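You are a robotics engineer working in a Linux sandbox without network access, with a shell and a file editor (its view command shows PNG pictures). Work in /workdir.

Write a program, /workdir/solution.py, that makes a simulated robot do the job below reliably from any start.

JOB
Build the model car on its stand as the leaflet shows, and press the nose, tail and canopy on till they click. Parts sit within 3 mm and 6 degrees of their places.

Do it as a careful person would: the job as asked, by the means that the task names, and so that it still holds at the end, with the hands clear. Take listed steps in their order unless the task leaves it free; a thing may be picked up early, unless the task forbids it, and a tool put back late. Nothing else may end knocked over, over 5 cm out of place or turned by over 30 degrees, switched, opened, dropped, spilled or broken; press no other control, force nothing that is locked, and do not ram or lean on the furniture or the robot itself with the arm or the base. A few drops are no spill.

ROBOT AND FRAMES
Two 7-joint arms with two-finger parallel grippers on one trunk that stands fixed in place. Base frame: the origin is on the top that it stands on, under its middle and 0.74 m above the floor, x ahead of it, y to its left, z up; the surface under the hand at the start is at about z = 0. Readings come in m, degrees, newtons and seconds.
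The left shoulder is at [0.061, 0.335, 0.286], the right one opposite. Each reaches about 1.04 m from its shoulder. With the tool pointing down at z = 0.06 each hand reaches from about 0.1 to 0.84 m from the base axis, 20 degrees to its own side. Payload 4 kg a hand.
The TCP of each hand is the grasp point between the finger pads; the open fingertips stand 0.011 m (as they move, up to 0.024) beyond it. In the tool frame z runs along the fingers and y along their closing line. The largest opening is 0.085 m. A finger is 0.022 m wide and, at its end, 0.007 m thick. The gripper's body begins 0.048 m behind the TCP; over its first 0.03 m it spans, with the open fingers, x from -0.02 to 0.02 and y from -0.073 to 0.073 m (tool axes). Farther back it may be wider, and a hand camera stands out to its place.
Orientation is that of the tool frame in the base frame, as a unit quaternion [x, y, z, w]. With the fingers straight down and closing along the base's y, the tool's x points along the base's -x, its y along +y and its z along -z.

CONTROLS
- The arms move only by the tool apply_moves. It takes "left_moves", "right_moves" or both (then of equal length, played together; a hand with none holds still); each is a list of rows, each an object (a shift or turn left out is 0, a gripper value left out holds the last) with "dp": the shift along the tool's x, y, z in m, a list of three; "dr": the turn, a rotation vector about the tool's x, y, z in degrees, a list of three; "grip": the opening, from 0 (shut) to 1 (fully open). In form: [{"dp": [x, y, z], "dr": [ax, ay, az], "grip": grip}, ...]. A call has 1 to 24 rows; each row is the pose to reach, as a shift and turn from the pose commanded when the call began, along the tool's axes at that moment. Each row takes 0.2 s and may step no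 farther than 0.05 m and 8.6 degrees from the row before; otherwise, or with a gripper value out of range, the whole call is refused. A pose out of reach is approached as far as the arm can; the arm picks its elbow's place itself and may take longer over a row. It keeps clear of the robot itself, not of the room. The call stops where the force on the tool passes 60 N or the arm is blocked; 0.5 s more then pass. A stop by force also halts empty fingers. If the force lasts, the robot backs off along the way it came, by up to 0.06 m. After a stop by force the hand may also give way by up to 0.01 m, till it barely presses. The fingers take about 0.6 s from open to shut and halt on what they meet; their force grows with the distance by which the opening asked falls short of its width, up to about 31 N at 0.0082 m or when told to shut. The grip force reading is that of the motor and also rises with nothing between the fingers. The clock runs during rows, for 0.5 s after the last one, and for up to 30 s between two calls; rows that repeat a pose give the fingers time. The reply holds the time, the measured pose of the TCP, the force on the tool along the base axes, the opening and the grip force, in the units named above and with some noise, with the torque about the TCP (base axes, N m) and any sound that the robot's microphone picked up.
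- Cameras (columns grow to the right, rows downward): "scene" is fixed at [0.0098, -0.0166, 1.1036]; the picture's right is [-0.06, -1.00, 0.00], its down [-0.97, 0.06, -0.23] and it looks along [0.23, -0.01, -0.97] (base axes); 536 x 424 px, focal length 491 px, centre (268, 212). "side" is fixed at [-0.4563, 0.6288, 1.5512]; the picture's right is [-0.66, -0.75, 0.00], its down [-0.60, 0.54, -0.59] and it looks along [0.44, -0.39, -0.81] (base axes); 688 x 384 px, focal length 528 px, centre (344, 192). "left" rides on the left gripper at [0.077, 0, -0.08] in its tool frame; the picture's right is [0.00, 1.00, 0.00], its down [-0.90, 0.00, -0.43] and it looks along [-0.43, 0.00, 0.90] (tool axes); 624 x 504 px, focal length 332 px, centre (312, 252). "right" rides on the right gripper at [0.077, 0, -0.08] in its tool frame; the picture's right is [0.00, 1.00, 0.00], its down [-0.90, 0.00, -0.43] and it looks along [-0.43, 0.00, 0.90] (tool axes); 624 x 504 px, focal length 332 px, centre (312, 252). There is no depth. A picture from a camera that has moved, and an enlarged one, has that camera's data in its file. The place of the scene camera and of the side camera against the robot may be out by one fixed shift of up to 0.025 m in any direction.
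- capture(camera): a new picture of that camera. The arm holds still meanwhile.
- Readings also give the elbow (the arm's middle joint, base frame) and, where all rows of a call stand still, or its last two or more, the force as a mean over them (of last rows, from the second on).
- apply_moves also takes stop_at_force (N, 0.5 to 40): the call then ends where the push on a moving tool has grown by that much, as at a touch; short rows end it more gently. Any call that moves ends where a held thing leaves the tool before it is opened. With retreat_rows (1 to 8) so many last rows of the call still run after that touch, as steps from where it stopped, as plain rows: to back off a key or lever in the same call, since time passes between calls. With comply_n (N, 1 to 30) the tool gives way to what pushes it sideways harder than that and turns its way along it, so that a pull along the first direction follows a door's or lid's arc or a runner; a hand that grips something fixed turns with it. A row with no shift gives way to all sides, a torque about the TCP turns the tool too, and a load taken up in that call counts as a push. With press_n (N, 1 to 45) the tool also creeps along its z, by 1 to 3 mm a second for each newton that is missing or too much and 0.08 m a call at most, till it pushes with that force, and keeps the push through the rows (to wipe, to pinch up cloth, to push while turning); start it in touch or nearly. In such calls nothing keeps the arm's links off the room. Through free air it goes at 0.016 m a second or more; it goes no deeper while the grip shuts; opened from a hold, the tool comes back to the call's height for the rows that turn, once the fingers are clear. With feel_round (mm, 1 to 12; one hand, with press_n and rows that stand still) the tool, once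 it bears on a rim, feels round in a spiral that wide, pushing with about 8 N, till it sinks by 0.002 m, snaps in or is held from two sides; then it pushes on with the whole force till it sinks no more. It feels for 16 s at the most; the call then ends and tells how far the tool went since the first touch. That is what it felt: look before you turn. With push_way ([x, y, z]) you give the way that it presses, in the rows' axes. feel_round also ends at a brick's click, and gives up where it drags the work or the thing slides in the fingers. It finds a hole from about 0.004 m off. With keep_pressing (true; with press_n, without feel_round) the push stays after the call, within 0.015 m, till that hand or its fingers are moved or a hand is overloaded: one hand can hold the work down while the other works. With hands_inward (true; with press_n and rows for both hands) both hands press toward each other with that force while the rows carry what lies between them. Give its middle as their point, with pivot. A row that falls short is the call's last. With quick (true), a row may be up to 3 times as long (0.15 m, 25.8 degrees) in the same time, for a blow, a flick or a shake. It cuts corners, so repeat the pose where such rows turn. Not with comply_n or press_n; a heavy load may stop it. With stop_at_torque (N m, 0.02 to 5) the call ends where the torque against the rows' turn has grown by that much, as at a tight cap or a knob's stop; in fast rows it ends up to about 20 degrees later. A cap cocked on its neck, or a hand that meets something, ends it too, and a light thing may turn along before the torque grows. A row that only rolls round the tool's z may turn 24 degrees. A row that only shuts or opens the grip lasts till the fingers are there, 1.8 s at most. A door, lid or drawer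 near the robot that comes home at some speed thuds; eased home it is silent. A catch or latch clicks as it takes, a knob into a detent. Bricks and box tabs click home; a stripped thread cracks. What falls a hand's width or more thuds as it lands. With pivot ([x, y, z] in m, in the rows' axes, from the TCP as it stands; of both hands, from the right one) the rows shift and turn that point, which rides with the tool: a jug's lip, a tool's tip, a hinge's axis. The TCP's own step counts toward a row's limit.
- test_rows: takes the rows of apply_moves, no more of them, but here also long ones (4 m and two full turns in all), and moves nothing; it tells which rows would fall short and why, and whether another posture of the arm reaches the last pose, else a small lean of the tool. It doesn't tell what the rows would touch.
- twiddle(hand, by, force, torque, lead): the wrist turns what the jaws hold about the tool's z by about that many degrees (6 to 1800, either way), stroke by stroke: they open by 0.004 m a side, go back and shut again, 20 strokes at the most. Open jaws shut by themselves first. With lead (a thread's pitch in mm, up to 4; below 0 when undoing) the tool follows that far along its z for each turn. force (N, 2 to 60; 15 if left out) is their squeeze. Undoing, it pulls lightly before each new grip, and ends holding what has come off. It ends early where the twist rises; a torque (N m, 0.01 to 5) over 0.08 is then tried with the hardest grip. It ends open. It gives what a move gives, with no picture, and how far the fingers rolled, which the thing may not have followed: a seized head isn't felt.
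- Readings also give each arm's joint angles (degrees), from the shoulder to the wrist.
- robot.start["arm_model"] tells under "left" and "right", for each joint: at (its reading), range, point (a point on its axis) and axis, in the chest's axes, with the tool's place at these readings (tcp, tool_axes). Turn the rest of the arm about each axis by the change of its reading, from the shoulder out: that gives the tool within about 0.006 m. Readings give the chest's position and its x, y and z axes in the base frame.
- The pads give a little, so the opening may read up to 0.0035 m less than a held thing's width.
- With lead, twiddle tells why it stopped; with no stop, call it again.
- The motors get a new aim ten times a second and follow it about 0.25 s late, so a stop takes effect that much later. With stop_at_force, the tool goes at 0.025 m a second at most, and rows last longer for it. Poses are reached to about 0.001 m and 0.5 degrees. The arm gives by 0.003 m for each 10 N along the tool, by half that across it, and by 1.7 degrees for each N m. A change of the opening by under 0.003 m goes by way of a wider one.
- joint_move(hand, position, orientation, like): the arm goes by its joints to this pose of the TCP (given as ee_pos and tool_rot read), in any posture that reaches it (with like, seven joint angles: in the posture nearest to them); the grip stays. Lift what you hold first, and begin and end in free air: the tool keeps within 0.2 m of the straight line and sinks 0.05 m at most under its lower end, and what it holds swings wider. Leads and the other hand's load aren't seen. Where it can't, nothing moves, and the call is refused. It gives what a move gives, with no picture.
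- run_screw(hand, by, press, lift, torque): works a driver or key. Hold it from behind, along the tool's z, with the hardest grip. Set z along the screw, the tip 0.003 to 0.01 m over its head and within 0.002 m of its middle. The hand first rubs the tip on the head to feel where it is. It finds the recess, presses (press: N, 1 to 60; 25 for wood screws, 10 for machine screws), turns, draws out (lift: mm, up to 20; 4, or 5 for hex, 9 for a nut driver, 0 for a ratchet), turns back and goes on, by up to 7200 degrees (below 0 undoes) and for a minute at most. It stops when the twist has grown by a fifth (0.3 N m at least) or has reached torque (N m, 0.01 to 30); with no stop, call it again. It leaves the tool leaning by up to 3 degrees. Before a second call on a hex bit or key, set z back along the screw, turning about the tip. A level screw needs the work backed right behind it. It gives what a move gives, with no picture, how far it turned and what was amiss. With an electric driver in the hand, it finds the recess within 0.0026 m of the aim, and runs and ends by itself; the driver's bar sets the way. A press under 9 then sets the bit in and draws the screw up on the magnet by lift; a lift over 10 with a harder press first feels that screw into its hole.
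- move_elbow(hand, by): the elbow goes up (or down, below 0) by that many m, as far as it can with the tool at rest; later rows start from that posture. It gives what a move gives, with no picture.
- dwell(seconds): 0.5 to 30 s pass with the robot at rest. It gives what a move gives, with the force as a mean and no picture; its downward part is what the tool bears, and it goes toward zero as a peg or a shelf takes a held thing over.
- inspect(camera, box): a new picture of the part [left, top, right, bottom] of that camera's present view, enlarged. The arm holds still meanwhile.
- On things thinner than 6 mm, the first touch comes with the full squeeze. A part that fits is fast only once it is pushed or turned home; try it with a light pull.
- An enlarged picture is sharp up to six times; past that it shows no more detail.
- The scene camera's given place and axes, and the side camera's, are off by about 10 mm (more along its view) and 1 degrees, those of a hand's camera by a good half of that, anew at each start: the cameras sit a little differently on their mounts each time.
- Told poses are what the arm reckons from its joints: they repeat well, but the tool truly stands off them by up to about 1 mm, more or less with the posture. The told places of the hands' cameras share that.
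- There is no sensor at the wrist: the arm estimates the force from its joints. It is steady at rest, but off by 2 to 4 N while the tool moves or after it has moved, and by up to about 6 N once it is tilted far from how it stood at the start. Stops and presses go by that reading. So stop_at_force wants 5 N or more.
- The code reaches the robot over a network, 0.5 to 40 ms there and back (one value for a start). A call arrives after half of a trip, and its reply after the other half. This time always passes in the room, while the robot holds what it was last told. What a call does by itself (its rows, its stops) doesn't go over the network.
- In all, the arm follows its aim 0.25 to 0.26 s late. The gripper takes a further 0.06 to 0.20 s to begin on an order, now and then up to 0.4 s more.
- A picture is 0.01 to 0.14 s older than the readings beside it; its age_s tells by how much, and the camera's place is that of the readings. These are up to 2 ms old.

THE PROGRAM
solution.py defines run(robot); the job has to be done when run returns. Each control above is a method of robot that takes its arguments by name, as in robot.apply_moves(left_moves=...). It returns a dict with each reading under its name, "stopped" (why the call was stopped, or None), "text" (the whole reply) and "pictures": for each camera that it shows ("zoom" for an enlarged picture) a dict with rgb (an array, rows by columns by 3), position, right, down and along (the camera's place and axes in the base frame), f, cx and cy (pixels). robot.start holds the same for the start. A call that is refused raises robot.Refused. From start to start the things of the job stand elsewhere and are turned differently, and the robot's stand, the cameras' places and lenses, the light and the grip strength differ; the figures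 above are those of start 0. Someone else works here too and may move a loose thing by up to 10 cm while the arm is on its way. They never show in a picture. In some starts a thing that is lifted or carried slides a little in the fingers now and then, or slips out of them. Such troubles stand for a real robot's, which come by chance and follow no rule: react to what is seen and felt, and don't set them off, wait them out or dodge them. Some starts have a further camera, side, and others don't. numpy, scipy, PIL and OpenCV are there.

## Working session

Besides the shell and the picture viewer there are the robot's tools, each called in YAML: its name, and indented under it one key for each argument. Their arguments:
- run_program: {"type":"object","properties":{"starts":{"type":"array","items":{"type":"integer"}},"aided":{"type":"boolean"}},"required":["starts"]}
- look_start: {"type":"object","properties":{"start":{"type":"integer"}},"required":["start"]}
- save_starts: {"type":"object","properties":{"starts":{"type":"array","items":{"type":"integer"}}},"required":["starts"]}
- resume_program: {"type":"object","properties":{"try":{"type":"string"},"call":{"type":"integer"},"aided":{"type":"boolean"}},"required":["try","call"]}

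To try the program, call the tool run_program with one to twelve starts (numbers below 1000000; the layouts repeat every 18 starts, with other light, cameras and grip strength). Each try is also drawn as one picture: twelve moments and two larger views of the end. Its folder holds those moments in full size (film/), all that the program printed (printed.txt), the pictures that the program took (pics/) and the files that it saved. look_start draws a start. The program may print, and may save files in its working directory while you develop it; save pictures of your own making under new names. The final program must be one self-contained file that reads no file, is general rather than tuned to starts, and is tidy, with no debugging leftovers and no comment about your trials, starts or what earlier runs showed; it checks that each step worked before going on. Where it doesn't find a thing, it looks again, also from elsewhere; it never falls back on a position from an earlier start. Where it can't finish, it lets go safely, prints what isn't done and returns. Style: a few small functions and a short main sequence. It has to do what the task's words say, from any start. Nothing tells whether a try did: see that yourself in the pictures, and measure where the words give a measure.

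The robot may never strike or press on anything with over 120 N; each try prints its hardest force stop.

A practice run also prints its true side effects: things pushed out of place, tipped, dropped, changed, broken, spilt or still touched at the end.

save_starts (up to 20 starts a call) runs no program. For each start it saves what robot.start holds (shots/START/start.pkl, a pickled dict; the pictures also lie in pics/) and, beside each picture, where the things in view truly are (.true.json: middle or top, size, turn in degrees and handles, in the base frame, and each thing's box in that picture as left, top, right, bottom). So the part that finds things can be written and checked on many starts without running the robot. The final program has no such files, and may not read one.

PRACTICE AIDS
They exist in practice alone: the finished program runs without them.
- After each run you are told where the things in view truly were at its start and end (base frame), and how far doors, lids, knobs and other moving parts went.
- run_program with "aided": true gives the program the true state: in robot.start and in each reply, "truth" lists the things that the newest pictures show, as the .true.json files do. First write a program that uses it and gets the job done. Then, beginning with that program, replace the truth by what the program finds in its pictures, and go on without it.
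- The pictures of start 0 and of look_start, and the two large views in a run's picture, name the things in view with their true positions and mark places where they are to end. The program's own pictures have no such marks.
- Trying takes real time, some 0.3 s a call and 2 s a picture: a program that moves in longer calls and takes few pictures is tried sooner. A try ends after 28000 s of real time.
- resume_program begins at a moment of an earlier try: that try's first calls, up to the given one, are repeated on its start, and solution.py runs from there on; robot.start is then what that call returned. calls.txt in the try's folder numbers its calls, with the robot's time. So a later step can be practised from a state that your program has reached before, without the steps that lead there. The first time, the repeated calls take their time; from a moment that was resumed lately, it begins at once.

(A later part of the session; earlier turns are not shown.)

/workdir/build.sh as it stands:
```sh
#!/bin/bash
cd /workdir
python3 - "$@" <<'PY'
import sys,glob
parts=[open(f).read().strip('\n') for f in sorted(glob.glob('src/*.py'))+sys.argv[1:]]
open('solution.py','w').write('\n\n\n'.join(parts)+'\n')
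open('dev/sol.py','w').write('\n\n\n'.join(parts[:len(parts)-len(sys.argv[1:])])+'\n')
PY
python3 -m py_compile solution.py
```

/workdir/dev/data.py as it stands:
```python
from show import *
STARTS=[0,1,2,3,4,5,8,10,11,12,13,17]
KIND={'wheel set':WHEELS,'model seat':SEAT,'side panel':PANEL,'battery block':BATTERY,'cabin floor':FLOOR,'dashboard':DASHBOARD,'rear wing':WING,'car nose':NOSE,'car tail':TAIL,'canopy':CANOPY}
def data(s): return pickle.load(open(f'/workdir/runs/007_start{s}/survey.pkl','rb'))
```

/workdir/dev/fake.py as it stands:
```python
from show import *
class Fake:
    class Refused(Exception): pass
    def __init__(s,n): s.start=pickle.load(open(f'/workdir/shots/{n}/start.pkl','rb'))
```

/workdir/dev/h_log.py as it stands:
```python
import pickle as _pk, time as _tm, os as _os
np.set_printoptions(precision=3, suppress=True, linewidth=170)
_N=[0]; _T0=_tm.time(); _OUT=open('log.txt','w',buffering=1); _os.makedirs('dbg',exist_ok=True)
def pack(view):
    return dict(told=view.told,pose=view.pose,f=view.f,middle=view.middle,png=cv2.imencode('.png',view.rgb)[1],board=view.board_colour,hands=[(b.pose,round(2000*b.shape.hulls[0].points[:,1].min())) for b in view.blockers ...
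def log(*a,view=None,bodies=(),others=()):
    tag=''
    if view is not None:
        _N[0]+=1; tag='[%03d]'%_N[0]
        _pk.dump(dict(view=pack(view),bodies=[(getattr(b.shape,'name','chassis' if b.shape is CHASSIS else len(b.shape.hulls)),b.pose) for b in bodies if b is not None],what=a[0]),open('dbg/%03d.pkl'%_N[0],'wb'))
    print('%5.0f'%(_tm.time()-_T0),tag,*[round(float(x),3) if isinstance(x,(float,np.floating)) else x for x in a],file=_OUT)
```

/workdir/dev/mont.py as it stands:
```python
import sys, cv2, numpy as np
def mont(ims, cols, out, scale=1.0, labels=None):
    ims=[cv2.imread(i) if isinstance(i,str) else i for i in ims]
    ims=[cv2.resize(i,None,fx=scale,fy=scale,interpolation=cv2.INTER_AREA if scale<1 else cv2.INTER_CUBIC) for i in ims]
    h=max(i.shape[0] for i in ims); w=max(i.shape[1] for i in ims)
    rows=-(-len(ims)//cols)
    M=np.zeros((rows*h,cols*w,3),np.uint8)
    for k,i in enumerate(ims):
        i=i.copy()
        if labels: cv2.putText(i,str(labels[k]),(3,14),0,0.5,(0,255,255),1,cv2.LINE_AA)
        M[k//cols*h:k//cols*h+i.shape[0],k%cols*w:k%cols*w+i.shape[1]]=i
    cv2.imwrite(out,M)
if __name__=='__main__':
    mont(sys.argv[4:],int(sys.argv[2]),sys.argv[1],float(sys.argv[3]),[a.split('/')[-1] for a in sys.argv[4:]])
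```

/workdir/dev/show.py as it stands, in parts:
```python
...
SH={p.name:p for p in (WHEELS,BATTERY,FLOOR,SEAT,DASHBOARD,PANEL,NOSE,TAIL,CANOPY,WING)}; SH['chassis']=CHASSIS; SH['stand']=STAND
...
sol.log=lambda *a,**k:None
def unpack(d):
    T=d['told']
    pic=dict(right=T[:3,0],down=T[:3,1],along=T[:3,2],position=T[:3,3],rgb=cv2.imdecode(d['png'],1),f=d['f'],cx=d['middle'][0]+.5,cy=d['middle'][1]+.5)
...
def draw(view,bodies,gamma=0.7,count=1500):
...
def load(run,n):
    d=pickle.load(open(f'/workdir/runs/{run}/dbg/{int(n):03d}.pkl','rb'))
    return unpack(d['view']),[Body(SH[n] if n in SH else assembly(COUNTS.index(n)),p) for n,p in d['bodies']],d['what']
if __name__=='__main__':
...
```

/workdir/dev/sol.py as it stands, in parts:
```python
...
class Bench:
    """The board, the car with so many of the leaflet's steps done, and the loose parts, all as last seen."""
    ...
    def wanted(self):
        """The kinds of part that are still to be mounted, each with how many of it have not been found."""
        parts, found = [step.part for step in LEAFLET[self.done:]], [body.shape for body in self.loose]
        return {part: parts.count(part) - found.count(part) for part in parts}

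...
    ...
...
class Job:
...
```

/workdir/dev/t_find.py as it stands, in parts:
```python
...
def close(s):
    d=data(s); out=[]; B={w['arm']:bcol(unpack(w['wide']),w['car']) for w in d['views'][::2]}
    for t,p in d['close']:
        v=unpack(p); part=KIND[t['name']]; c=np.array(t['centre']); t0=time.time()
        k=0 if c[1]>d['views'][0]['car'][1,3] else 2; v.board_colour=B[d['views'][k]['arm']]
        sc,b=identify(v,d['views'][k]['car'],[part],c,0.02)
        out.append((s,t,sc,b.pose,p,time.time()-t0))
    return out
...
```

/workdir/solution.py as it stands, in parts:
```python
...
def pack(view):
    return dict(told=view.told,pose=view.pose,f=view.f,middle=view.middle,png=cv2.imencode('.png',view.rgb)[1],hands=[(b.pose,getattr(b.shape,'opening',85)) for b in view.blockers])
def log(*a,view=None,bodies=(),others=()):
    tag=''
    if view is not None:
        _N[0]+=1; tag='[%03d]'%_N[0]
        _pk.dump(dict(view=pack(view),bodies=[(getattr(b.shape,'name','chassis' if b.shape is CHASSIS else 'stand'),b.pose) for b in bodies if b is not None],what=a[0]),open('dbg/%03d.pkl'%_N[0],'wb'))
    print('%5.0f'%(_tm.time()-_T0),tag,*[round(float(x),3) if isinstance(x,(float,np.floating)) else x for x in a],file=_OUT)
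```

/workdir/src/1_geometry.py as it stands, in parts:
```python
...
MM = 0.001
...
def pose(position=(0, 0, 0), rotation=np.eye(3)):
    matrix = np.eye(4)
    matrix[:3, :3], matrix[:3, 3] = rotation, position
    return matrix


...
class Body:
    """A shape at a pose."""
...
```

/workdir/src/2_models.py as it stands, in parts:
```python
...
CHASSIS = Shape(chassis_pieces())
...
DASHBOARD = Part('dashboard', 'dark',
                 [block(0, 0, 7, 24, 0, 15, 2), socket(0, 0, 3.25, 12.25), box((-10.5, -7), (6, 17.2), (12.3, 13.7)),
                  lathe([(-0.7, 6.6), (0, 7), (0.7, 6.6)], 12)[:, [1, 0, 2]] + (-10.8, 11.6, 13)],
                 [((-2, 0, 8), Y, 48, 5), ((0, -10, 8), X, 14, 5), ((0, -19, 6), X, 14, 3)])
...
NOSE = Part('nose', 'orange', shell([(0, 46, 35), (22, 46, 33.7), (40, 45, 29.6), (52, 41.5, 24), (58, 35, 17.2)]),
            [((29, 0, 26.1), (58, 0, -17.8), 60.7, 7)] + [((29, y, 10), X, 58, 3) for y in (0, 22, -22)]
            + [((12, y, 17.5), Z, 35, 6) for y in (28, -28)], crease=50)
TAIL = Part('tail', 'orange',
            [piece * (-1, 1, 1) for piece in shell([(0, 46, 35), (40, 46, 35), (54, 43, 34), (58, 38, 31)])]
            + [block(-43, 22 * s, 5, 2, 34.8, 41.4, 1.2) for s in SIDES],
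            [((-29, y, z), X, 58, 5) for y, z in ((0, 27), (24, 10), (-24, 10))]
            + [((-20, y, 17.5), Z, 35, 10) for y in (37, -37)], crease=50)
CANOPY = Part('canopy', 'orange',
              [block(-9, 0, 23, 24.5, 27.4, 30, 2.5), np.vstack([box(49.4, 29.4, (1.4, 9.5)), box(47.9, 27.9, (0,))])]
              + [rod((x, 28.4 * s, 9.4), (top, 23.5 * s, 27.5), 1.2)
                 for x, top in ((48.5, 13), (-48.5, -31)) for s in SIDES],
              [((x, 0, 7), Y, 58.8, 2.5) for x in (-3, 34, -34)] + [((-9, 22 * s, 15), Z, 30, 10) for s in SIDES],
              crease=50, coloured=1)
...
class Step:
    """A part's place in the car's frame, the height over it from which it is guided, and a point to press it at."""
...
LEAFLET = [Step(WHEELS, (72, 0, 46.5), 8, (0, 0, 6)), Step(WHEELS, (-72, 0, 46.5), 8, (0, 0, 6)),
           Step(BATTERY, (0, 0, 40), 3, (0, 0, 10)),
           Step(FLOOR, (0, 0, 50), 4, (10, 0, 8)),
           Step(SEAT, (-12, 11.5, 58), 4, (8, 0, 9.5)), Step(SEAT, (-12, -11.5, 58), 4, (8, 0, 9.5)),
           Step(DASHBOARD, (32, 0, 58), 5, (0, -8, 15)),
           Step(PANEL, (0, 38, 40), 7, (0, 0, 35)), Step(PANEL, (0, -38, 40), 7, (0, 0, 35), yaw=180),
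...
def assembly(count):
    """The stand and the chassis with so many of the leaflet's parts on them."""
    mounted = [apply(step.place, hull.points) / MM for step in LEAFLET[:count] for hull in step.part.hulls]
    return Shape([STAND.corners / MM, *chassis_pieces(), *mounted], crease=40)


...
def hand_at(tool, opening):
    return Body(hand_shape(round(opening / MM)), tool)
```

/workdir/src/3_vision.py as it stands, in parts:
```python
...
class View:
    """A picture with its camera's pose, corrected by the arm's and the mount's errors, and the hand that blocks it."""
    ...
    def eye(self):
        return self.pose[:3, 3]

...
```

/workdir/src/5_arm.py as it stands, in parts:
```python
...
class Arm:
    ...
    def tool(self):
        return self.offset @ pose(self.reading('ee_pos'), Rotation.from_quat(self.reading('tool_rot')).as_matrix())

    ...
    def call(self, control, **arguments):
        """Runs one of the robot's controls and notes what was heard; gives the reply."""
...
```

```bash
        if stopped := self.arrive(goal):
            raise Setback(stopped)

    def take(self, body, grasp):
        """Moves the open fingers round the body and shuts them on it."""
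        tool = body.pose @ grasp.tool
        self.glide([tool @ pose(-0.055 * Z)], grasp.width + SPREAD, pace=0.4)
        if self.creep(tool, 10, speed=0.025) > 3 * MM:
            raise Setback(f'something is in the way of the {body.shape.name}')
        self.follow([self.aim] * 2, 0)
        log('  gripped', self.opening, grasp.width, self.reading('finger_force'), self.reading('force'), (inv(self.tool) @ tool)[:3, 3] / MM)
        if abs(self.opening - grasp.width) > 4 * MM:
            self.let_go(max(self.opening, grasp.width) + SPREAD)
            raise Setback(f'the {body.shape.name} was not caught')
        self.held, self.held_width = body.moved(inv(self.tool)), max(self.opening, grasp.width)

    def let_go(self, opening):
        """Opens the fingers that far and backs off."""
        self.held = None
        self.follow([self.aim] * 2, opening)
        self.glide([self.aim @ BACK_OFF], pace=0.3)

    def look(self, points=None, border=0.0):
        """A picture from the hand, enlarged to these points and a border (m) round them."""
        setting = self.offset, self.mount, [hand_at(self.tool, self.opening)], self.board_colour
        if points is None:
            return View(self.call(self.robot.capture, camera=self.name)['pictures'][self.name], *setting)
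        whole = View(self.robot.start['pictures'][self.name])
        whole.pose = self.tool @ self.camera @ self.mount
        pixels = np.clip(whole.project(points), 0, whole.size)
        needed = np.ptp(pixels, axis=0) + 2 * border * whole.scale(points.mean(0))
        size = whole.size * np.clip((needed / whole.size).max(), 1 / 6, 0.98)
        corner = np.clip((pixels.min(0) + pixels.max(0) - size) / 2, 0, whole.size - size)
        reply = self.call(self.robot.inspect, camera=self.name, box=[round(value) for value in (*corner, *(corner + size))])
        return View(reply['pictures']['zoom'], *setting)
EOF
cat > src/6_ready.py <<'EOF'
# ---------------------------------------------------------------- looking

def levelled(car):
    return frame((*car[:2, 3], 0), Z, car[:3, 0])


def match_chassis(view, car):
    guesses = [pose(Z * z * MM) @ car @ turn(Z, yaw) for z in range(-28, 29, 4) for yaw in (-4, -2, 0, 2, 4)]
    return match(view, [Body(CHASSIS, guess) for guess in guesses], 0.025, tries=5, count=1000)


def scattered(body, reach, yaws):
    """Guesses at a body that may stand that far off, and be turned."""
    shifts = np.arange(-reach, reach + MM, 0.03)
    return [body.moved(pose((x, y, 0)) @ turn(Z, yaw, body.centre)) for x, y, yaw in product(shifts, shifts, yaws)]


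def find_car(arm, rough):
    """The car's pose as seen from above its rough place."""
    arm.travel(downward(rough[:3, 3] + 0.25 * Z, 0), FULLY_OPEN)
    view = arm.look(Body(STAND, rough).corners, 0.09)
    slid = leading((slide(view, guess, 0.018) for guess in scattered(Body(CHASSIS, rough), 0.09, (-4, 0, 4))), 3)
    _, chassis = best(match_chassis(view, body.pose) for _, body in slid)
    log('find car', _, view=view, bodies=[chassis])
    return levelled(front_first(view, chassis.pose))


def calibrate(arm, car):
    """Looks at the chassis from several sides to learn how the camera sits on the hand; gives the car's pose."""
    car, overview, sights = find_car(arm, car), arm.look(), []
    for heading, aside in ((0, 0.07), (0, -0.07), (-45, 0), (70, 0.05), (130, 0)):
        arm.travel(downward((*car[:2, 3], TRAVEL_HEIGHT), -heading * arm.side) @ pose(Y * aside))
        view = arm.look(Body(STAND, car).corners, 0.02)
        score, chassis = match_chassis(view, car)
        log('chassis', score, view=view, bodies=[chassis])
        if score > 0.5:
            sights.append((view.told, inv(view.pose) @ chassis.pose))
    if len(sights) < 4:
        raise Setback('the chassis is not to be seen')

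    def unpack(values):
        return twist(values[:6]), pose((*values[6:8], 0)) @ car @ turn(Z, values[8])

    def misses(values):
        mount, placed = unpack(values)
        return np.ravel([apply(told @ mount @ seen - placed, box(0.05, 0.03, (0.04, 0.06))) for told, seen in sights])

    solved = least_squares(misses, np.zeros(9), loss='soft_l1', f_scale=0.2 * MM)
    log('calibrated', arm.name, solved.x[:3] / MM, np.degrees(solved.x[3:6]), solved.x[6:], solved.fun.std() / MM)
    if solved.fun.std() > 0.4 * MM:
        raise Setback('the views of the chassis do not agree')
    board = np.array([(x * side, y, 12) for x in range(140, 180, 4) for y in range(-90, 120, 4) for side in SIDES])
    arm.board_colour = np.median(colours_at(overview, apply(car, board * MM)), axis=0)
    arm.mount, car = unpack(solved.x)
    return car


def survey(arm, bench, point, width, lost=None):
    """Looks down on the table round a point and notes the parts that lie there; a lost one may lie anyhow, even on the car."""
    arm.travel(downward((*point[:2], 0.36), 0) @ turn(Y, 12), FULLY_OPEN)
    view = arm.look()
    log('survey', point, lost and lost.name, view=view)
    for colour in [lost.colour] if lost else PALETTE:
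        parts, tried = [lost] if lost else [part for part in bench.wanted() if part.colour == colour], []
        alike = [Body(step.part.coloured, bench.car @ step.place) for step in LEAFLET[:bench.done] if step.part.colour == colour]
        while any(bench.wanted()[part] > 0 for part in parts):
            spots = [(spot, size) for spot, size in patches(view, colour, bench.loose + (alike if lost else [bench.built]))
                     if abs(spot[1] - point[1]) < width and 0.04 < spot[0] < bench.board[0, 3] + 0.22
                     and all(norm(spot - other) > 0.008 for other in tried)]
            if not spots:
                break
            spot, size = spots[0]
            tried.append(spot)
            reach = 0.008 + (0.3 if lost else 0.15) * size
            close = arm.look(spot[None], 0.06 + reach)
            score, body = identify(close, bench, parts, spot, reach, anyhow=bool(lost))
            log('found', body.shape.name, score, body.centre, body.pose[2, :3], view=close, bodies=[body])
            if score > 0.45:
                bench.loose.append(body)


def see_loose(arm, bench, body):
    """Looks closely at a loose part and notes how it lies; gives it if that is much as was thought."""
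    bench.loose.remove(body)
    view, part = arm.look(body.corners, 0.015), body.shape
    score, seen = best([identify(view, bench, [part], apply(body.pose, part.coloured.centre), 0.008),
                        settle(view, bench, slide(view, body, 0.008)[1])])
    seen = Body(part, min((seen.pose @ twin for twin in part.twins), key=lambda twin: angle_between(twin, body.pose)))
    log('before pick', score, (seen.centre - body.centre) / MM, rotation_vector(inv(body.pose) @ seen.pose), view=view, bodies=[seen])
    if score < 0.4:
        raise Setback(f'the {part.name} is no longer there')
    bench.loose.append(seen)
    if norm(seen.centre - body.centre) > 0.008 or angle_between(seen.pose, body.pose) > 25:
        raise Setback(f'the {part.name} lies otherwise')
    return seen


def see_held(arm):
    """Finds how the part sits in the fingers, between which it may have slid and turned."""
    body, tool = arm.held.moved(arm.tool), arm.tool
    view, pads = arm.look(body.corners, 0.012), apply(tool, 0.015 * Z)
    for widest, enough in ((6, 0.65), (90, 0.45)):
        guesses = [body.moved(pose(depth * tool[:3, 2]) @ turn(tool[:3, 1], angle, pads))
                   for angle in range(-widest, widest + 1, 6) for depth in (-4 * MM, 0, 4 * MM, 8 * MM)]
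        score, seen = best([refine(view, body, reaches=FINE), match(view, guesses, 0.01, tries=3 + widest // 10)])
        log('held', score, (seen.centre - body.centre) @ tool[:3, :3] / MM, rotation_vector(seen.pose @ inv(body.pose)) @ tool[:3, :3], view=view, bodies=[seen])
        if score > enough:
            arm.held = seen.moved(inv(tool))
            return
    raise Setback(f'the {body.shape.name} is not to be seen in the fingers')


def see_car(arm, bench, part):
    """The car's pose as the arm sees it from where it is, past that part. Looks farther if the stand has been moved."""
    built, options = bench.built, {'slack': UPRIGHT, 'count': 1500}
    view = arm.look(built.corners)
    score, seen = match(view, [built], 0.006, [part], **options)
    log('car', score, (seen.centre - built.centre) / MM, rotation_vector(seen.pose @ inv(built.pose)), view=view, bodies=[seen, part])
    if score < 0.4:
        view = arm.look()
        score, seen = best([(score, seen), match(view, scattered(built, 0.09, range(-30, 31, 4)), 0.018, [part], 6, **options)])
        log('car far', score, (seen.centre - built.centre) / MM, rotation_vector(seen.pose @ inv(built.pose)), view=view, bodies=[seen, part])
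    if score < 0.3:
        raise Setback('the car is not to be seen')
    bench.car = levelled(seen.pose)
    return seen.pose


def see_mounted(arm, bench, step):
    """Whether the part sits in its place, and the part as it is seen near there (None if it is not)."""
    arm.follow([arm.aim] * 2, FULLY_OPEN)
    car = see_car(arm, bench, Body(step.part, bench.car @ step.place))
    body, built = Body(step.part, car @ step.place), [Body(bench.built.shape, car)]
    view = arm.look(body.corners, 0.015)
    guesses = [body.moved(pose(height * MM * Z) @ turn(axis, 12, body.centre))
               for height in range(3, step.guided + 10, 4) for axis in (0 * X, X, -X, Y, -Y)]
    score, seen = best([refine(view, body, built, FINE), match(view, guesses, 0.006, built)])
    off = inv(body.pose) @ seen.pose
    shift, tilt = apply(off, step.part.centre) - step.part.centre, rotation_vector(off) * (1, step.part is not WHEELS, 1)
    log('mounted', step.part.name, score, shift / MM, tilt, view=view, bodies=[seen] + built)
    if score < 0.45:
        return False, None
    return norm(shift[:2]) < 2.5 * MM and shift[2] < 2 * MM and norm(tilt) < 3.5, seen
EOF
sed -i 's/^FREE = (0.01, 0.01, 0.01, 0.3, 0.3, 0.3)/UPRIGHT = (0.01, 0.01, 0.002, 1e-4, 1e-4, 0.1)\nFREE = (0.01, 0.01, 0.01, 0.3, 0.3, 0.3)\nFINE = (2, 1.3, 0.8, 0.5, 0.4)/' src/3_vision.py
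git mv 2>/dev/null; mv src/6_ready.py src/6_look.py; rm src/7_job.py
cat > src/7_plan.py <<'EOF'
# ---------------------------------------------------------------- choosing grasps and places

SPREAD = 8 * MM
RELEASE = 4 * MM
ROBOT_FEET = np.array([(x + 0.055 * np.cos(a), y + 0.055 * np.sin(a), z)
                       for x, y in ((0.01, 0), (0.061, 0.335), (0.061, -0.335))
                       for a in np.arange(0, 6.28, 0.15) for z in np.arange(0, 0.4, 0.01)])


def cheapest(options, extra_cost, enough=12):
    """Of entries (cost, *option), an option that costs least with its extra cost, which is worked out only as needed."""
    least, chosen = np.inf, None
    for cost, *option in sorted(options, key=lambda entry: entry[0]):
        if cost >= least or not enough:
            break
        total = cost + extra_cost(*option)
        enough -= bool(total < np.inf)
        if total < least:
            least, chosen = total, option
    return chosen


def tightness(gap):
    return 3 * MM / gap if gap > MM else np.inf


class Room:
    """The room that there is for a hand between the things on the bench, apart from one."""

    def __init__(self, bench, apart_from=None):
        clouds = [body.cloud for body in (bench.built, *bench.loose) if body is not apart_from]
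        self.bench, self.points = bench, np.vstack([ROBOT_FEET, apply(bench.board, BOARD.ridges[0, ::3]), *clouds])

    def gap(self, tool, opening):
        """How far the hand keeps from the things, the ground, the leaflet behind the board and the walls."""
        hand = hand_at(tool, opening), Body(WRIST_AND_CAMERA, tool)
        corners = np.vstack([body.corners for body in hand])
        ahead, aside, up = (corners - self.bench.board[:3, 3]).T
        outer = np.minimum(np.where(up < 0.28, 0.2 + up / 2, 0.43) - ahead, 0.68 - abs(aside)).min()
        gap = min(outer, self.bench.gap(corners))
        return gap if gap < 0 else min(gap, *(body.clearance(self.points) for body in hand))

    def holding_cost(self, tool, width):
        """How tight it is to come to this pose with open fingers and to shut them there, or the other way round."""
        cost = 0
        for back, opening in ((0, width), (0, width + SPREAD), (0.025, width + SPREAD), (0.06, FULLY_OPEN)):
            if cost < np.inf:
                cost = max(cost, tightness(self.gap(tool @ pose(-back * Z), opening)))
        return cost

    def release_height(self, tool, width, step):
        """How far above this pose, at which the part sits in its place, there is room to let go of it."""
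        heights = np.arange(0, step.guided + 0.1, 0.5) * MM
        first = bisect_left(heights, True, key=lambda height: all(
            self.gap(pose(height * Z) @ tool, opening) > 0.6 * MM for opening in (width + RELEASE, width)))
        return heights[first] if first < len(heights) else np.inf

    def free_spots(self, radius):
        """Points on the ground near the car with that much room round them, each with a cost."""
        spots = np.array(list(product(np.arange(-0.06, 0.15, 0.03), np.arange(-0.45, 0.46, 0.03), [0]))) + self.bench.board[:3, 3]
        spots[:, 2] = self.bench.ground(spots)
        spare = KDTree(self.points[:, :2]).query(spots[:, :2])[0] - radius
        return [(0.1 / room + 5 * abs(spot[1]), spot) for room, spot in zip(spare, spots) if room > 0.005]


class Picks:
    """The ways for the arms to pick up one of these loose parts, each as (cost, arm, body, grasp)."""

    def __init__(self, bench, arms, bodies):
        self.bench, self.arms, self.part = bench, arms, bodies[0].shape
        self.rooms, self.costs, self.ways = {body: Room(bench, body) for body in bodies}, {}, []
        for arm, body in product(arms, bodies):
            strains = arm.strain(body.pose @ [grasp.tool for grasp in self.part.grasps])
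            self.ways += [(strain + grasp.cost, arm, body, grasp)
                          for strain, grasp in zip(strains, self.part.grasps) if strain < np.inf]

    def cost(self, _, body, grasp):
        if (body, grasp) not in self.costs:
            self.costs[body, grasp] = self.rooms[body].holding_cost(body.pose @ grasp.tool, grasp.width)
        return self.costs[body, grasp]

    def to_mount(self, step):
        """The best pick after which the same hand can mount the part."""
        options = []
        for arm, twin in product(self.arms, self.part.twins):
            ways, place = [way for way in self.ways if way[1] is arm], self.bench.car @ step.place @ twin
            strains = arm.strain([place @ grasp.tool for *_, grasp in ways]) if ways else []
            options += [(cost + strain, *pick, place) for (cost, *pick), strain in zip(ways, strains)]

        def extra_cost(arm, body, grasp, place):
            cost = self.cost(arm, body, grasp)
            return cost + (cost < np.inf and 400 * self.rooms[body].release_height(place @ grasp.tool, grasp.width, step))

        chosen = cheapest(options, extra_cost)
        return chosen and chosen[:3]

    def to_stand_up(self):
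        """The best pick after which the same hand can set the part down upright."""
        return cheapest([way for way in self.ways if stands_it_up(self.part, way[3])], self.cost)

    def to_hand_over(self):
        """The best pick after which the other hand can take the part from above, followed by that second grasp."""
        seconds = [grasp for grasp in self.part.grasps if stands_it_up(self.part, grasp)]
        options = [(cost + second.cost, *pick, second) for (cost, *pick), second in product(self.ways, seconds)
                   if -0.75 < pick[2].tool[:3, 2] @ second.tool[:3, 2] < 0.3]

        def extra_cost(arm, body, grasp, second):
            cost = self.cost(arm, body, grasp)
            cost += cost < np.inf and 2 * tightness(gap_between_hands(grasp, second) - MM)
            return cost + (cost < np.inf and plan_meeting(self.bench, arm, self.arms[arm.side > 0], grasp, second)[0])

        return cheapest(options, extra_cost)

    def to_shift(self):
        """The best pick of any kind."""
        return cheapest(self.ways, self.cost)


@cache
def stands_it_up(part, grasp):
    lowest = min(body.corners[:, 2].min() for body in (hand_at(grasp.tool, grasp.width + SPREAD), Body(WRIST_AND_CAMERA, grasp.tool)))
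    return grasp.tool[2, 2] < -0.6 and lowest > part.corners[:, 2].min() + 2 * MM


def gap_between_hands(first, second):
    """How far two open hands keep from each other when they have these grasps on one part."""
    hands = [(hand_at(grasp.tool, grasp.width + SPREAD), hand_at(grasp.tool, grasp.width), Body(WRIST_AND_CAMERA, grasp.tool))
             for grasp in (first, second)]
    return min(one.clearance(apply(other.pose, other.shape.ridges[0, ::2]))
               for ones, others in (hands, hands[::-1]) for one, other in product(ones, others))


def plan_meeting(bench, giver, taker, first, second):
    """The cost of the best place beside the car for passing a part from one grasp to the other, and the giver's pose there."""
    towards, back = first.tool[:3, 2], second.tool[:3, 2]
    middle = frame((first.tool + second.tool)[:3, 3] / 2, -towards - back, towards - back)
    parts = np.array([pose((x, bench.car[1, 3] + aside, TRAVEL_HEIGHT)) @ turn(Z, yaw - 90 * giver.side) @ inv(middle)
                      for x, aside, yaw in product(bench.board[0, 3] + np.array([0.03, 0.09]), (-0.2, 0.2), (-25, 0, 25))])
    costs = giver.strain(parts @ first.tool) + taker.strain(parts @ second.tool)
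    return costs.min(), parts[costs.argmin()] @ first.tool


def plan_mount(bench, arm, step):
    """Which way round the held part goes into its place in the car's frame, and at what height to let go of it."""
    room, places = Room(bench), step.place @ step.part.twins

    def height(place):
        return room.release_height(bench.car @ place @ inv(arm.held.pose), arm.held_width, step)

    chosen = cheapest(zip(arm.strain(bench.car @ places @ inv(arm.held.pose)), places), lambda place: 400 * height(place))
    return chosen and (chosen[0], height(chosen[0]))


def plan_set_down(bench, arm):
    """Where the held part can be set down, upright if that can be done."""
    room, part, options = Room(bench), arm.held.shape, []
    spots = room.free_spots(part.radius)
    later = np.minimum(arm.strain([downward(spot, 0) for _, spot in spots]), 15)
    spots = leading(((-cost - strain - 5 * norm(spot - arm.tool[:3, 3]), spot) for (cost, spot), strain in zip(spots, later)), 16)
    for up, yaw, (merit, spot) in product(part.rests, range(0, 360, 30), spots):
        body = resting(part, up, yaw)
        options.append((50 * (1 - up[2]) - merit, body.moved(pose(spot - (*body.centre[:2], body.corners[:, 2].min())))))
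    strains = arm.strain([body.pose for _, body in options] @ inv(arm.held.pose))
    chosen = cheapest([(cost + strain, body) for (cost, body), strain in zip(options, strains)],
                      lambda body: min(room.holding_cost(pose(MM * Z) @ body.pose @ inv(arm.held.pose), arm.held_width), 200), 500)
    if not chosen:
        raise Setback(f'there is nowhere to set the {part.name} down')
    return chosen[0]
EOF
sed -i 's/^from dataclasses import/from bisect import bisect_left\nfrom contextlib import suppress\nfrom dataclasses import/' src/1_geometry.py
cat > src/8_job.py <<'EOF'
# ---------------------------------------------------------------- the job

ATTEMPTS = 10


class Job:
    """The two arms at the bench."""

    def __init__(self, robot):
        self.sounds = []
        self.arms = [Arm(robot, name, self.sounds) for name in ('left', 'right')]
        self.bench = Bench(find_stand(View(robot.start['pictures']['scene']))[1])
        self.working, self.lost_at = self.arms[0], None

    def park(self, arm):
        place = downward((0.35, self.bench.board[1, 3] + 0.53 * arm.side, 0.25), 0)
        if not np.allclose(arm.aim, place, atol=0.03):
            arm.travel(place)

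    def use(self, arm):
        """Gets the other arm out of this one's way."""
        self.park(self.arms[arm.side > 0])
        self.working = arm
        return arm

    def persist(self, action, *arguments):
        """Tries an action till it reports success, getting the hands free after each setback."""
        reason = 'no grasp led to its place'
        for _ in range(ATTEMPTS):
            try:
                if action(*arguments):
                    return
            except Setback as setback:
                log('SETBACK', setback)
                reason, self.lost_at = setback, self.working.tool[:3, 3]
                self.working.troubles.append(self.working.goal)
                self.get_clear()
        raise Setback(reason)

    def get_clear(self):
        """Draws each hand back from whatever it is near."""
        for arm in self.arms:
            if arm.tool[2, 3] < 0.22:
                with suppress(Setback):
                    arm.glide([pose(0.05 * Z) @ arm.tool if arm.held else arm.tool @ BACK_OFF], pace=0.3)

    def get_ready(self, arm):
        """Calibrates an arm's camera, brings the second arm into line with the first, and looks over the arm's side."""
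        arm.offset, first = np.eye(4), self.arms[arm.side > 0].board_colour is None
        car = calibrate(self.use(arm), self.bench.car)
        if first:
            self.bench = Bench(car)
        elif norm((car - self.bench.car)[:3, 3]) < 5 * MM:
            arm.offset = pose((self.bench.car - car)[:3, 3])
            arm.aim = arm.offset @ arm.aim
        else:
            self.bench.car = car
        for aside in (0.13, 0.4):
            survey(arm, self.bench, self.bench.board[:3, 3] + (0.02, aside * arm.side, 0), 0.19)
        return True

    def find(self, part):
        """The loose parts of this kind. If one is missing, looks for it where it was lost, and then all round."""
        bench, middle = self.bench, self.bench.board[:3, 3]
        stretches = [middle + (ahead, aside * side, 0) for ahead, aside, side in product((0.06, -0.02), (0.25, 0.05, 0.45), SIDES)]
        looks = [(point, 0.3, None) for point in stretches] + [(point, 0.15, part) for point in stretches[:6]]
        if self.lost_at is not None:
            near = np.clip(self.lost_at, middle - (0, 0.45, 0), middle + (0.06, 0.45, 0))
            looks = [(near, 0.25, None), (near, 0.15, part)] + looks
        for point, width, lost in looks:
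            if bench.wanted()[part] <= 0:
                break
            survey(self.use(self.arms[int(point[1] < middle[1])]), bench, point, width, lost)
        found = [body for body in bench.loose if body.shape is part]
        if not found:
            bench.loose.clear()
            raise Setback(f'no {part.name} is to be seen')
        return [body for body in found if bench.ground(body.corners).max() > 0.02] or found

    def fetch(self, step):
        """Picks the step's part up, turning it over from hand to hand if need be; gives the arm that holds it."""
        picks = Picks(self.bench, self.arms, self.find(step.part))
        plan = picks.to_mount(step) or picks.to_stand_up() or picks.to_hand_over() or picks.to_shift()
        if not plan:
            self.bench.loose.clear()
            raise Setback(f'the {step.part.name} cannot be reached')
        arm, body, grasp, *second = plan
        log('PLAN', step.part.name, arm.name, grasp.cost, grasp.width, grasp.tool[:3, 2], len(second), arm.reply['time_s'])
        self.use(arm).travel(body.pose @ grasp.tool @ BACK_OFF, FULLY_OPEN)
        body = see_loose(arm, self.bench, body)
        self.bench.loose.remove(body)
        arm.take(body, grasp)
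        arm.glide([pose(0.05 * Z) @ arm.aim], pace=0.4)
        see_held(arm)
        return self.hand_over(arm, *second) if second else arm

    def hand_over(self, giver, grasp):
        """Passes the held part to the other arm, and gives that arm."""
        taker = self.arms[giver.side > 0]
        giver.travel(plan_meeting(self.bench, giver, taker, Grasp(inv(giver.held.pose), giver.held_width), grasp)[1])
        taker.travel(giver.tool @ giver.held.pose @ grasp.tool @ pose(-0.1 * Z), grasp.width + SPREAD)
        see_held(giver)
        if gap_between_hands(Grasp(inv(giver.held.pose), giver.held_width), grasp) < 0.5 * MM:
            raise Setback('the hands would meet')
        taker.take(giver.held.moved(giver.tool), grasp)
        self.working = taker
        giver.let_go(giver.held_width + SPREAD)
        giver.glide([giver.aim @ pose(-0.03 * Z)])
        see_held(self.use(taker))
        return taker

    def set_down(self, arm):
        """Puts the held part on a free spot."""
        body = plan_set_down(self.bench, self.use(arm))
        log('SET DOWN', body.centre, body.pose[2, :3])
        arm.travel(pose(0.045 * Z) @ body.pose @ inv(arm.held.pose))
        with suppress(Setback):
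            see_held(arm)
        goal = body.pose @ inv(arm.held.pose)
        if arm.creep(pose(0.008 * Z) @ goal, 7, speed=0.025) < 3 * MM:
            arm.creep(pose(-0.5 * MM * Z) @ goal, 7)
        self.bench.loose.append(arm.held.moved(arm.tool))
        arm.let_go(arm.held_width + SPREAD)

    def line_up(self, arm, place):
        """Looks at the held part and at the car; gives the tool's pose at which the part would sit in that place."""
        see_held(arm)
        return see_car(arm, self.bench, arm.held.moved(arm.tool)) @ place @ inv(arm.held.pose)

    def mount(self, arm, step):
        """Lines the held part up over its place, lowers it by feel and lets go; tells whether it went in."""
        entry = (step.guided + 7) * MM * Z
        outward = 1.5 * MM * unit(self.bench.car[:3, :2] @ step.position[:2])
        for nudge in np.multiply([0 * X, 0 * X, X, -X, Y, -Y], MM):
            if not (plan := plan_mount(self.bench, arm, step)):
                return False
            place, height = plan
            over = pose((CAR_HEIGHT - Body(step.part, place).corners[:, 2].min()) * Z)
            arm.travel(over @ self.bench.car @ place @ inv(arm.held.pose))
            goal = self.line_up(arm, place)
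            if norm((over @ goal - arm.aim)[:3, 3]) > 4 * MM:
                continue
            arm.glide([pose(outward) @ over @ goal])
            if arm.creep(pose(entry + outward) @ goal, 8, speed=0.025) < 2 * MM:
                goal = pose(nudge) @ self.line_up(arm, place)
                arm.glide([pose(entry) @ goal])
                self.sounds.clear()
                arm.creep(pose(height * Z) @ goal, 8)
                log('  lowered', height / MM, (arm.tool - goal)[:3, 3] / MM, arm.reading('force'))
                if (arm.tool - goal)[2, 3] < max(height + MM, step.guided * MM):
                    arm.let_go(arm.held_width + RELEASE)
                    return True
            arm.glide([over @ goal], pace=0.3)
        raise Setback(f'the {step.part.name} does not go into its place')

    def clicked(self):
        return any(word in sound for sound in self.sounds for word in ('snap', 'click'))

    def press(self, step):
        """Presses the part with the shut fingers, harder and harder if it is to click; gives the arm that did."""
        touch = downward(apply(self.bench.car @ step.place, np.multiply(step.top, MM)) + fingertip(0) * Z, 0)
        arm = self.use(min(self.arms, key=lambda arm: arm.strain(touch)[0] + 3 * (arm is not self.working)))
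        arm.travel(pose(0.05 * Z) @ touch, 0)
        arm.creep(pose(0.02 * Z) @ touch, 7, speed=0.025)
        arm.creep(pose(-MM * Z) @ touch, 7)
        for force in (8, 12, 17, 24, 32) if step.clicks else (8,):
            if step.clicks and self.clicked():
                break
            arm.follow([arm.aim] * 6, press_n=force)
            arm.aim = arm.tool
            log('  press', force, (arm.tool - touch)[:3, 3] / MM, arm.reading('force'), self.sounds)
        arm.glide([touch @ BACK_OFF], pace=0.3)
        return arm

    def attempt(self, step):
        """One try at a step of the leaflet; tells whether its part now sits in its place."""
        for arm in self.arms:
            if arm.held:
                self.set_down(arm)
        arm = self.fetch(step)
        if not self.mount(arm, step):
            return False
        seated, seen = see_mounted(arm, self.bench, step)
        near = seen and norm((seen.pose - self.bench.car @ step.place)[:2, 3]) < 4 * MM
        if near and (step.clicks or not seated):
            seated, seen = see_mounted(self.press(step), self.bench, step)
        log('  sounds', self.sounds)
        if seated and (self.clicked() or not step.clicks):
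            return True
        self.bench.loose += [seen] if seen else []
        raise Setback(f'the {step.part.name} does not sit in its place')

    def carry_out(self, step):
        self.persist(self.attempt, step)
        self.bench.done, self.lost_at = self.bench.done + 1, None
        for arm in self.arms:
            arm.troubles.clear()

    def leave(self):
        """Sets down what is still held and takes both hands away from the car."""
        for arm in sorted(self.arms, key=lambda arm: arm is not self.working):
            if arm.held:
                self.set_down(arm)
            self.park(arm)
        return True


def run(robot):
    job = Job(robot)
    try:
        for arm in reversed(job.arms):
            job.persist(job.get_ready, arm)
        for step in LEAFLET:
            job.carry_out(step)
        print('The car is built.')
    except Setback as setback:
        print(f"Stopped: {setback}. Not mounted: {', '.join(step.part.name for step in LEAFLET[job.bench.done:])}.")
    with suppress(Setback):
        job.persist(job.leave)
EOF
python3 --version; ./build.sh dev/h_log.py
```

```text
Python 3.13.15
```

```bash
cd /workdir && python3 - <<'EOF'
def sub(f,a,b):
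    s=open(f).read(); assert a in s,(f,a); open(f,'w').write(s.replace(a,b))
sub('dev/h_log.py',"hands=[(b.pose,getattr(b.shape,'opening',85)) for b in view.blockers])","board=view.board_colour,hands=[(b.pose,round(2000*b.shape.hulls[0].points[:,1].min())) for b in view.blockers])")
sub('dev/h_log.py',"(getattr(b.shape,'name','chassis' if b.shape is CHASSIS else 'stand'),b.pose)","(getattr(b.shape,'name','chassis' if b.shape is CHASSIS else len(b.shape.hulls)),b.pose)")
sub('dev/show.py',"return View(pic,inv(T)@d['pose'],[hand_at(p,o*MM) for p,o in d['hands']])","return View(pic,np.eye(4),inv(T)@d['pose'],[hand_at(p,o*MM) for p,o in d['hands']],d.get('board'))")
sub('dev/show.py',"[Body(SH[n],p) for n,p in d['bodies']]","[Body(SH[n] if n in SH else assembly(COUNTS.index(n)),p) for n,p in d['bodies']]")
sub('dev/show.py',"sol.log=","COUNTS=list(np.cumsum([1+len(CHASSIS.hulls)]+[len(s.part.hulls) for s in LEAFLET]))\nsol.log=")
EOF
cat > dev/t_plan.py <<'EOF'
from fake import *
from data import *
import time
def make(s):
    job=Job(Fake(s)); d=data(s); job.bench=Bench(d['views'][0]['car'])
    for r in pickle.load(open('/workdir/dev/close.pkl','rb')):
        if r[0]==s and job.bench.wanted()[KIND[r[1]['name']]]>0 and all(norm(b.pose[:3,3]-r[3][:3,3])>.01 for b in job.bench.loose): job.bench.loose.append(Body(KIND[r[1]['name']],r[3]))
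    return job
def tilt(g): return round(np.degrees(np.arccos(np.clip(-g.tool[2,2],-1,1))))
def play(job,step):
    B=job.bench; out=step.part.name[:5]+':'
    for k in range(4):
        picks=Picks(B,job.arms,[b for b in B.loose if b.shape is step.part])
        for nm,f in (('',lambda:picks.to_mount(step)),('UP',picks.to_stand_up),('HAND',picks.to_hand_over),('SHIFT',picks.to_shift)):
            plan=f()
            if plan: break
        else: return out+'NONE!!'
        arm,body,g,*sec=plan; out+=f'{nm}{arm.name[0]}{tilt(g)}/{g.cost:.0f}'
        B.loose.remove(body)
        if sec: arm=job.arms[arm.side>0]; g=sec[0]; out+=f'>{tilt(g)}/{g.cost:.0f}'
        arm.held=Body(step.part,inv(g.tool)); arm.held_width=g.width
        m=plan_mount(B,arm,step)
        if m: arm.held=None; return out+f' h{m[1]/MM:g}'
        b=plan_set_down(B,arm); B.loose.append(b); arm.held=None; out+=f' down{b.pose[2,2]:.0f} '
    return out+'LOOP!!'
if __name__=='__main__':
  print({n:len(p.grasps) for n,p in KIND.items()})
  for s in map(int,sys.argv[1:]):
    job=make(s); t=time.time(); out=[]
    for step in LEAFLET:
        out.append(play(job,step)); job.bench.done+=1
    print(s,'%.0fs'%(time.time()-t),' | '.join(out),flush=True)
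EOF
cd dev; (OMP_NUM_THREADS=1 python3 t_plan.py 0 1 2 3 4 5 > /tmp/a.txt 2>&1 &) ; OMP_NUM_THREADS=1 python3 t_plan.py 8 10 11 12 13 17; sleep 5; cat /tmp/a.txt
```

```text
{'wheel set': 310, 'model seat': 624, 'side panel': 1824, 'battery block': 984, 'cabin floor': 716, 'dashboard': 662, 'rear wing': 426, 'car nose': 1228, 'car tail': 1162, 'canopy': 1170}
8 13s wheel:l0/2 h6 | wheel:r0/2 h6 | batte:l0/2 h0.5 | cabin:r0/1 h0 | seat:r18/0 h0 | seat:r23/2 h0 | dashb:l0/3 h0 | side :r0/1 h5 | side :UPr15/4 down1 l0/1 h5.5 | nose:UPr15/4 down1 l17/3 h0 | tail:r0/1 h6 | canop:r0/1 h4 | rear :r0/1 h0
10 10s wheel:l0/2 h6 | wheel:l30/4 h4.5 | batte:r0/2 h0.5 | cabin:r0/1 h0 | seat:HANDl60/9>18/1 h0 | seat:SHIFTl76/14 down0 SHIFTl62/10 down1 l18/0 h0 | dashb:l0/1 h0 | side :r0/1 h5 | side :r15/3 h6 | nose:l17/3 h0 | tail:r0/1 h6 | canop:r30/8 h5 | rear :r0/2 h0
11 6s wheel:l0/2 h6 | wheel:l0/2 h6 | batte:l0/2 h0.5 | cabin:l0/1 h0 | seat:l0/3 h1 | seat:SHIFTl62/10 down1 l18/0 h0 | dashb:l30/7 h1 | side :r0/1 h5 | side :r0/1 h5.5 | nose:l17/3 h0 | tail:r0/1 h6 | canop:r45/14 h4.5 | rear :r0/1 h0
12 6s wheel:l0/2 h6 | wheel:l0/2 h6 | batte:r0/2 h0.5 | cabin:r15/6 h0 | seat:l18/0 h0 | seat:l23/2 h0 | dashb:r30/13 h3.5 | side :r0/1 h5 | side :HANDl90/11>15/4 down1 l0/1 h5.5 | nose:l17/3 h0 | tail:l0/1 h6 | canop:r0/1 h4 | rear :r0/1 h0
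13 6s wheel:r0/2 h6 | wheel:l0/2 h6 | batte:l0/1 h2 | cabin:r0/1 h0 | seat:r18/0 h0 | seat:UPl48/6 down1 r18/0 h0 | dashb:l0/2 h0 | side :l0/1 h5 | side :l15/3 h6 | nose:l17/3 h0 | tail:r0/1 h6 | canop:r0/1 h4 | rear :HANDr135/18>15/2 h0
17 5s wheel:l0/2 h6 | wheel:l0/2 h6 | batte:l0/2 h0.5 | cabin:l15/6 h0 | seat:r18/0 h0 | seat:UPr48/10 down1 l18/0 h0 | dashb:l0/1 h0 | side :r15/2 h5.5 | side :HANDr90/12>0/2 down1 l0/1 h5.5 | nose:l23/6 h0 | tail:r0/1 h6 | canop:r15/6 h5 | rear :r0/1 h0
{'wheel set': 310, 'model seat': 624, 'side panel': 1824, 'battery block': 984, 'cabin floor': 716, 'dashboard': 662, 'rear wing': 426, 'car nose': 1228, 'car tail': 1162, 'canopy': 1170}
0 12s wheel:r0/2 h6 | wheel:l15/4 h7.5 | batte:l0/2 h0.5 | cabin:l0/1 h0 | seat:r18/0 h0 | seat:UPl48/10 down1 l18/0 h0 | dashb:r0/1 h0 | side :r0/1 h5 | side :HANDl150/18>15/2 h5.5 | nose:l17/3 h0 | tail:r0/1 h6 | canop:l15/4 h5 | rear :r0/1 h0
1 5s wheel:l0/2 h6 | wheel:l15/4 h7.5 | batte:l0/1 h2 | cabin:l0/1 h0 | seat:l18/0 h0 | seat:l18/0 h0 | dashb:l0/1 h0 | side :l0/1 h5 | side :r0/1 h5.5 | nose:l17/3 h0 | tail:l30/4 h9.5 | canop:r30/9 h5 | rear :r0/1 h0
2 6s wheel:l0/2 h6 | wheel:l30/3 h6 | batte:l0/2 h0.5 | cabin:l45/12 h0 | seat:l15/6 h2 | seat:HANDl120/15>18/0 h0 | dashb:r0/5 h4 | side :l0/1 h5 | side :r0/1 h5.5 | nose:l17/3 h0 | tail:r0/1 h6 | canop:l0/1 h4 | rear :r0/1 h0
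3 6s wheel:l0/2 h6 | wheel:l33/4 h7.5 | batte:l0/2 h0.5 | cabin:r0/3 h0 | seat:r18/0 h0 | seat:UPr15/5 down1 r18/0 h0 | dashb:r0/1 h0 | side :l0/1 h5 | side :l0/1 h5.5 | nose:r17/3 h0 | tail:r0/1 h6 | canop:l0/1 h4 | rear :r0/1 h0
4 6s wheel:r15/4 h7.5 | wheel:l0/2 h6 | batte:l0/2 h0.5 | cabin:r15/2 h0 | seat:r18/0 h0 | seat:r18/0 h0 | dashb:r0/1 h0 | side :r0/1 h5 | side :UPr45/7 down1 r15/3 h6 | nose:r23/7 h0 | tail:r0/1 h6 | canop:r15/6 h5 | rear :r0/1 h0
5 9s wheel:l0/2 h6 | wheel:l0/2 h6 | batte:l0/2 h0.5 | cabin:r0/1 h0 | seat:r23/2 h0 | seat:SHIFTl76/11 down0 SHIFTl62/10 down1 l18/0 h0 | dashb:r0/1 h0 | side :r0/1 h5 | side :r0/1 h5.5 | nose:r23/7 h0 | tail:r0/1 h6 | canop:l0/1 h4 | rear :r0/1 h0
```

```bash
cd /workdir && cat > dev/ed.py <<'EOF'
def sub(f,a,b):
    import glob
    f=glob.glob(f'/workdir/src/{f}*.py')[0] if isinstance(f,int) else f
    s=open(f).read(); assert s.count(a)==1,(f,a,s.count(a)); open(f,'w').write(s.replace(a,b))
EOF
PYTHONPATH=dev python3 - <<'EOF'
from ed import sub
sub(7,"grasp.tool[2, 2] < -0.6 and lowest","grasp.tool[2, 2] < -0.45 and lowest")
sub(7,"""        heights = np.arange(0, step.guided + 0.1, 0.5) * MM
""","""        heights = np.arange(0, step.guided + 0.1, 0.5) * MM if tool[2, 2] < -0.8 else ()
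""")
sub(2,"Step(NOSE, (50, 0, 40), 10,","Step(NOSE, (50, 0, 40), 9,")
sub(2,"Step(TAIL, (-50, 0, 40), 10,","Step(TAIL, (-50, 0, 40), 9,")
sub(2,"Step(CANOPY, (0, 0, 67.4), 5,","Step(CANOPY, (0, 0, 67.4), 4.5,")
sub(2,"Step(DASHBOARD, (32, 0, 58), 5,","Step(DASHBOARD, (32, 0, 58), 4,")
sub(2,"    guided: int","    guided: float")
EOF
./build.sh dev/h_log.py
```

```text
(no output)
```

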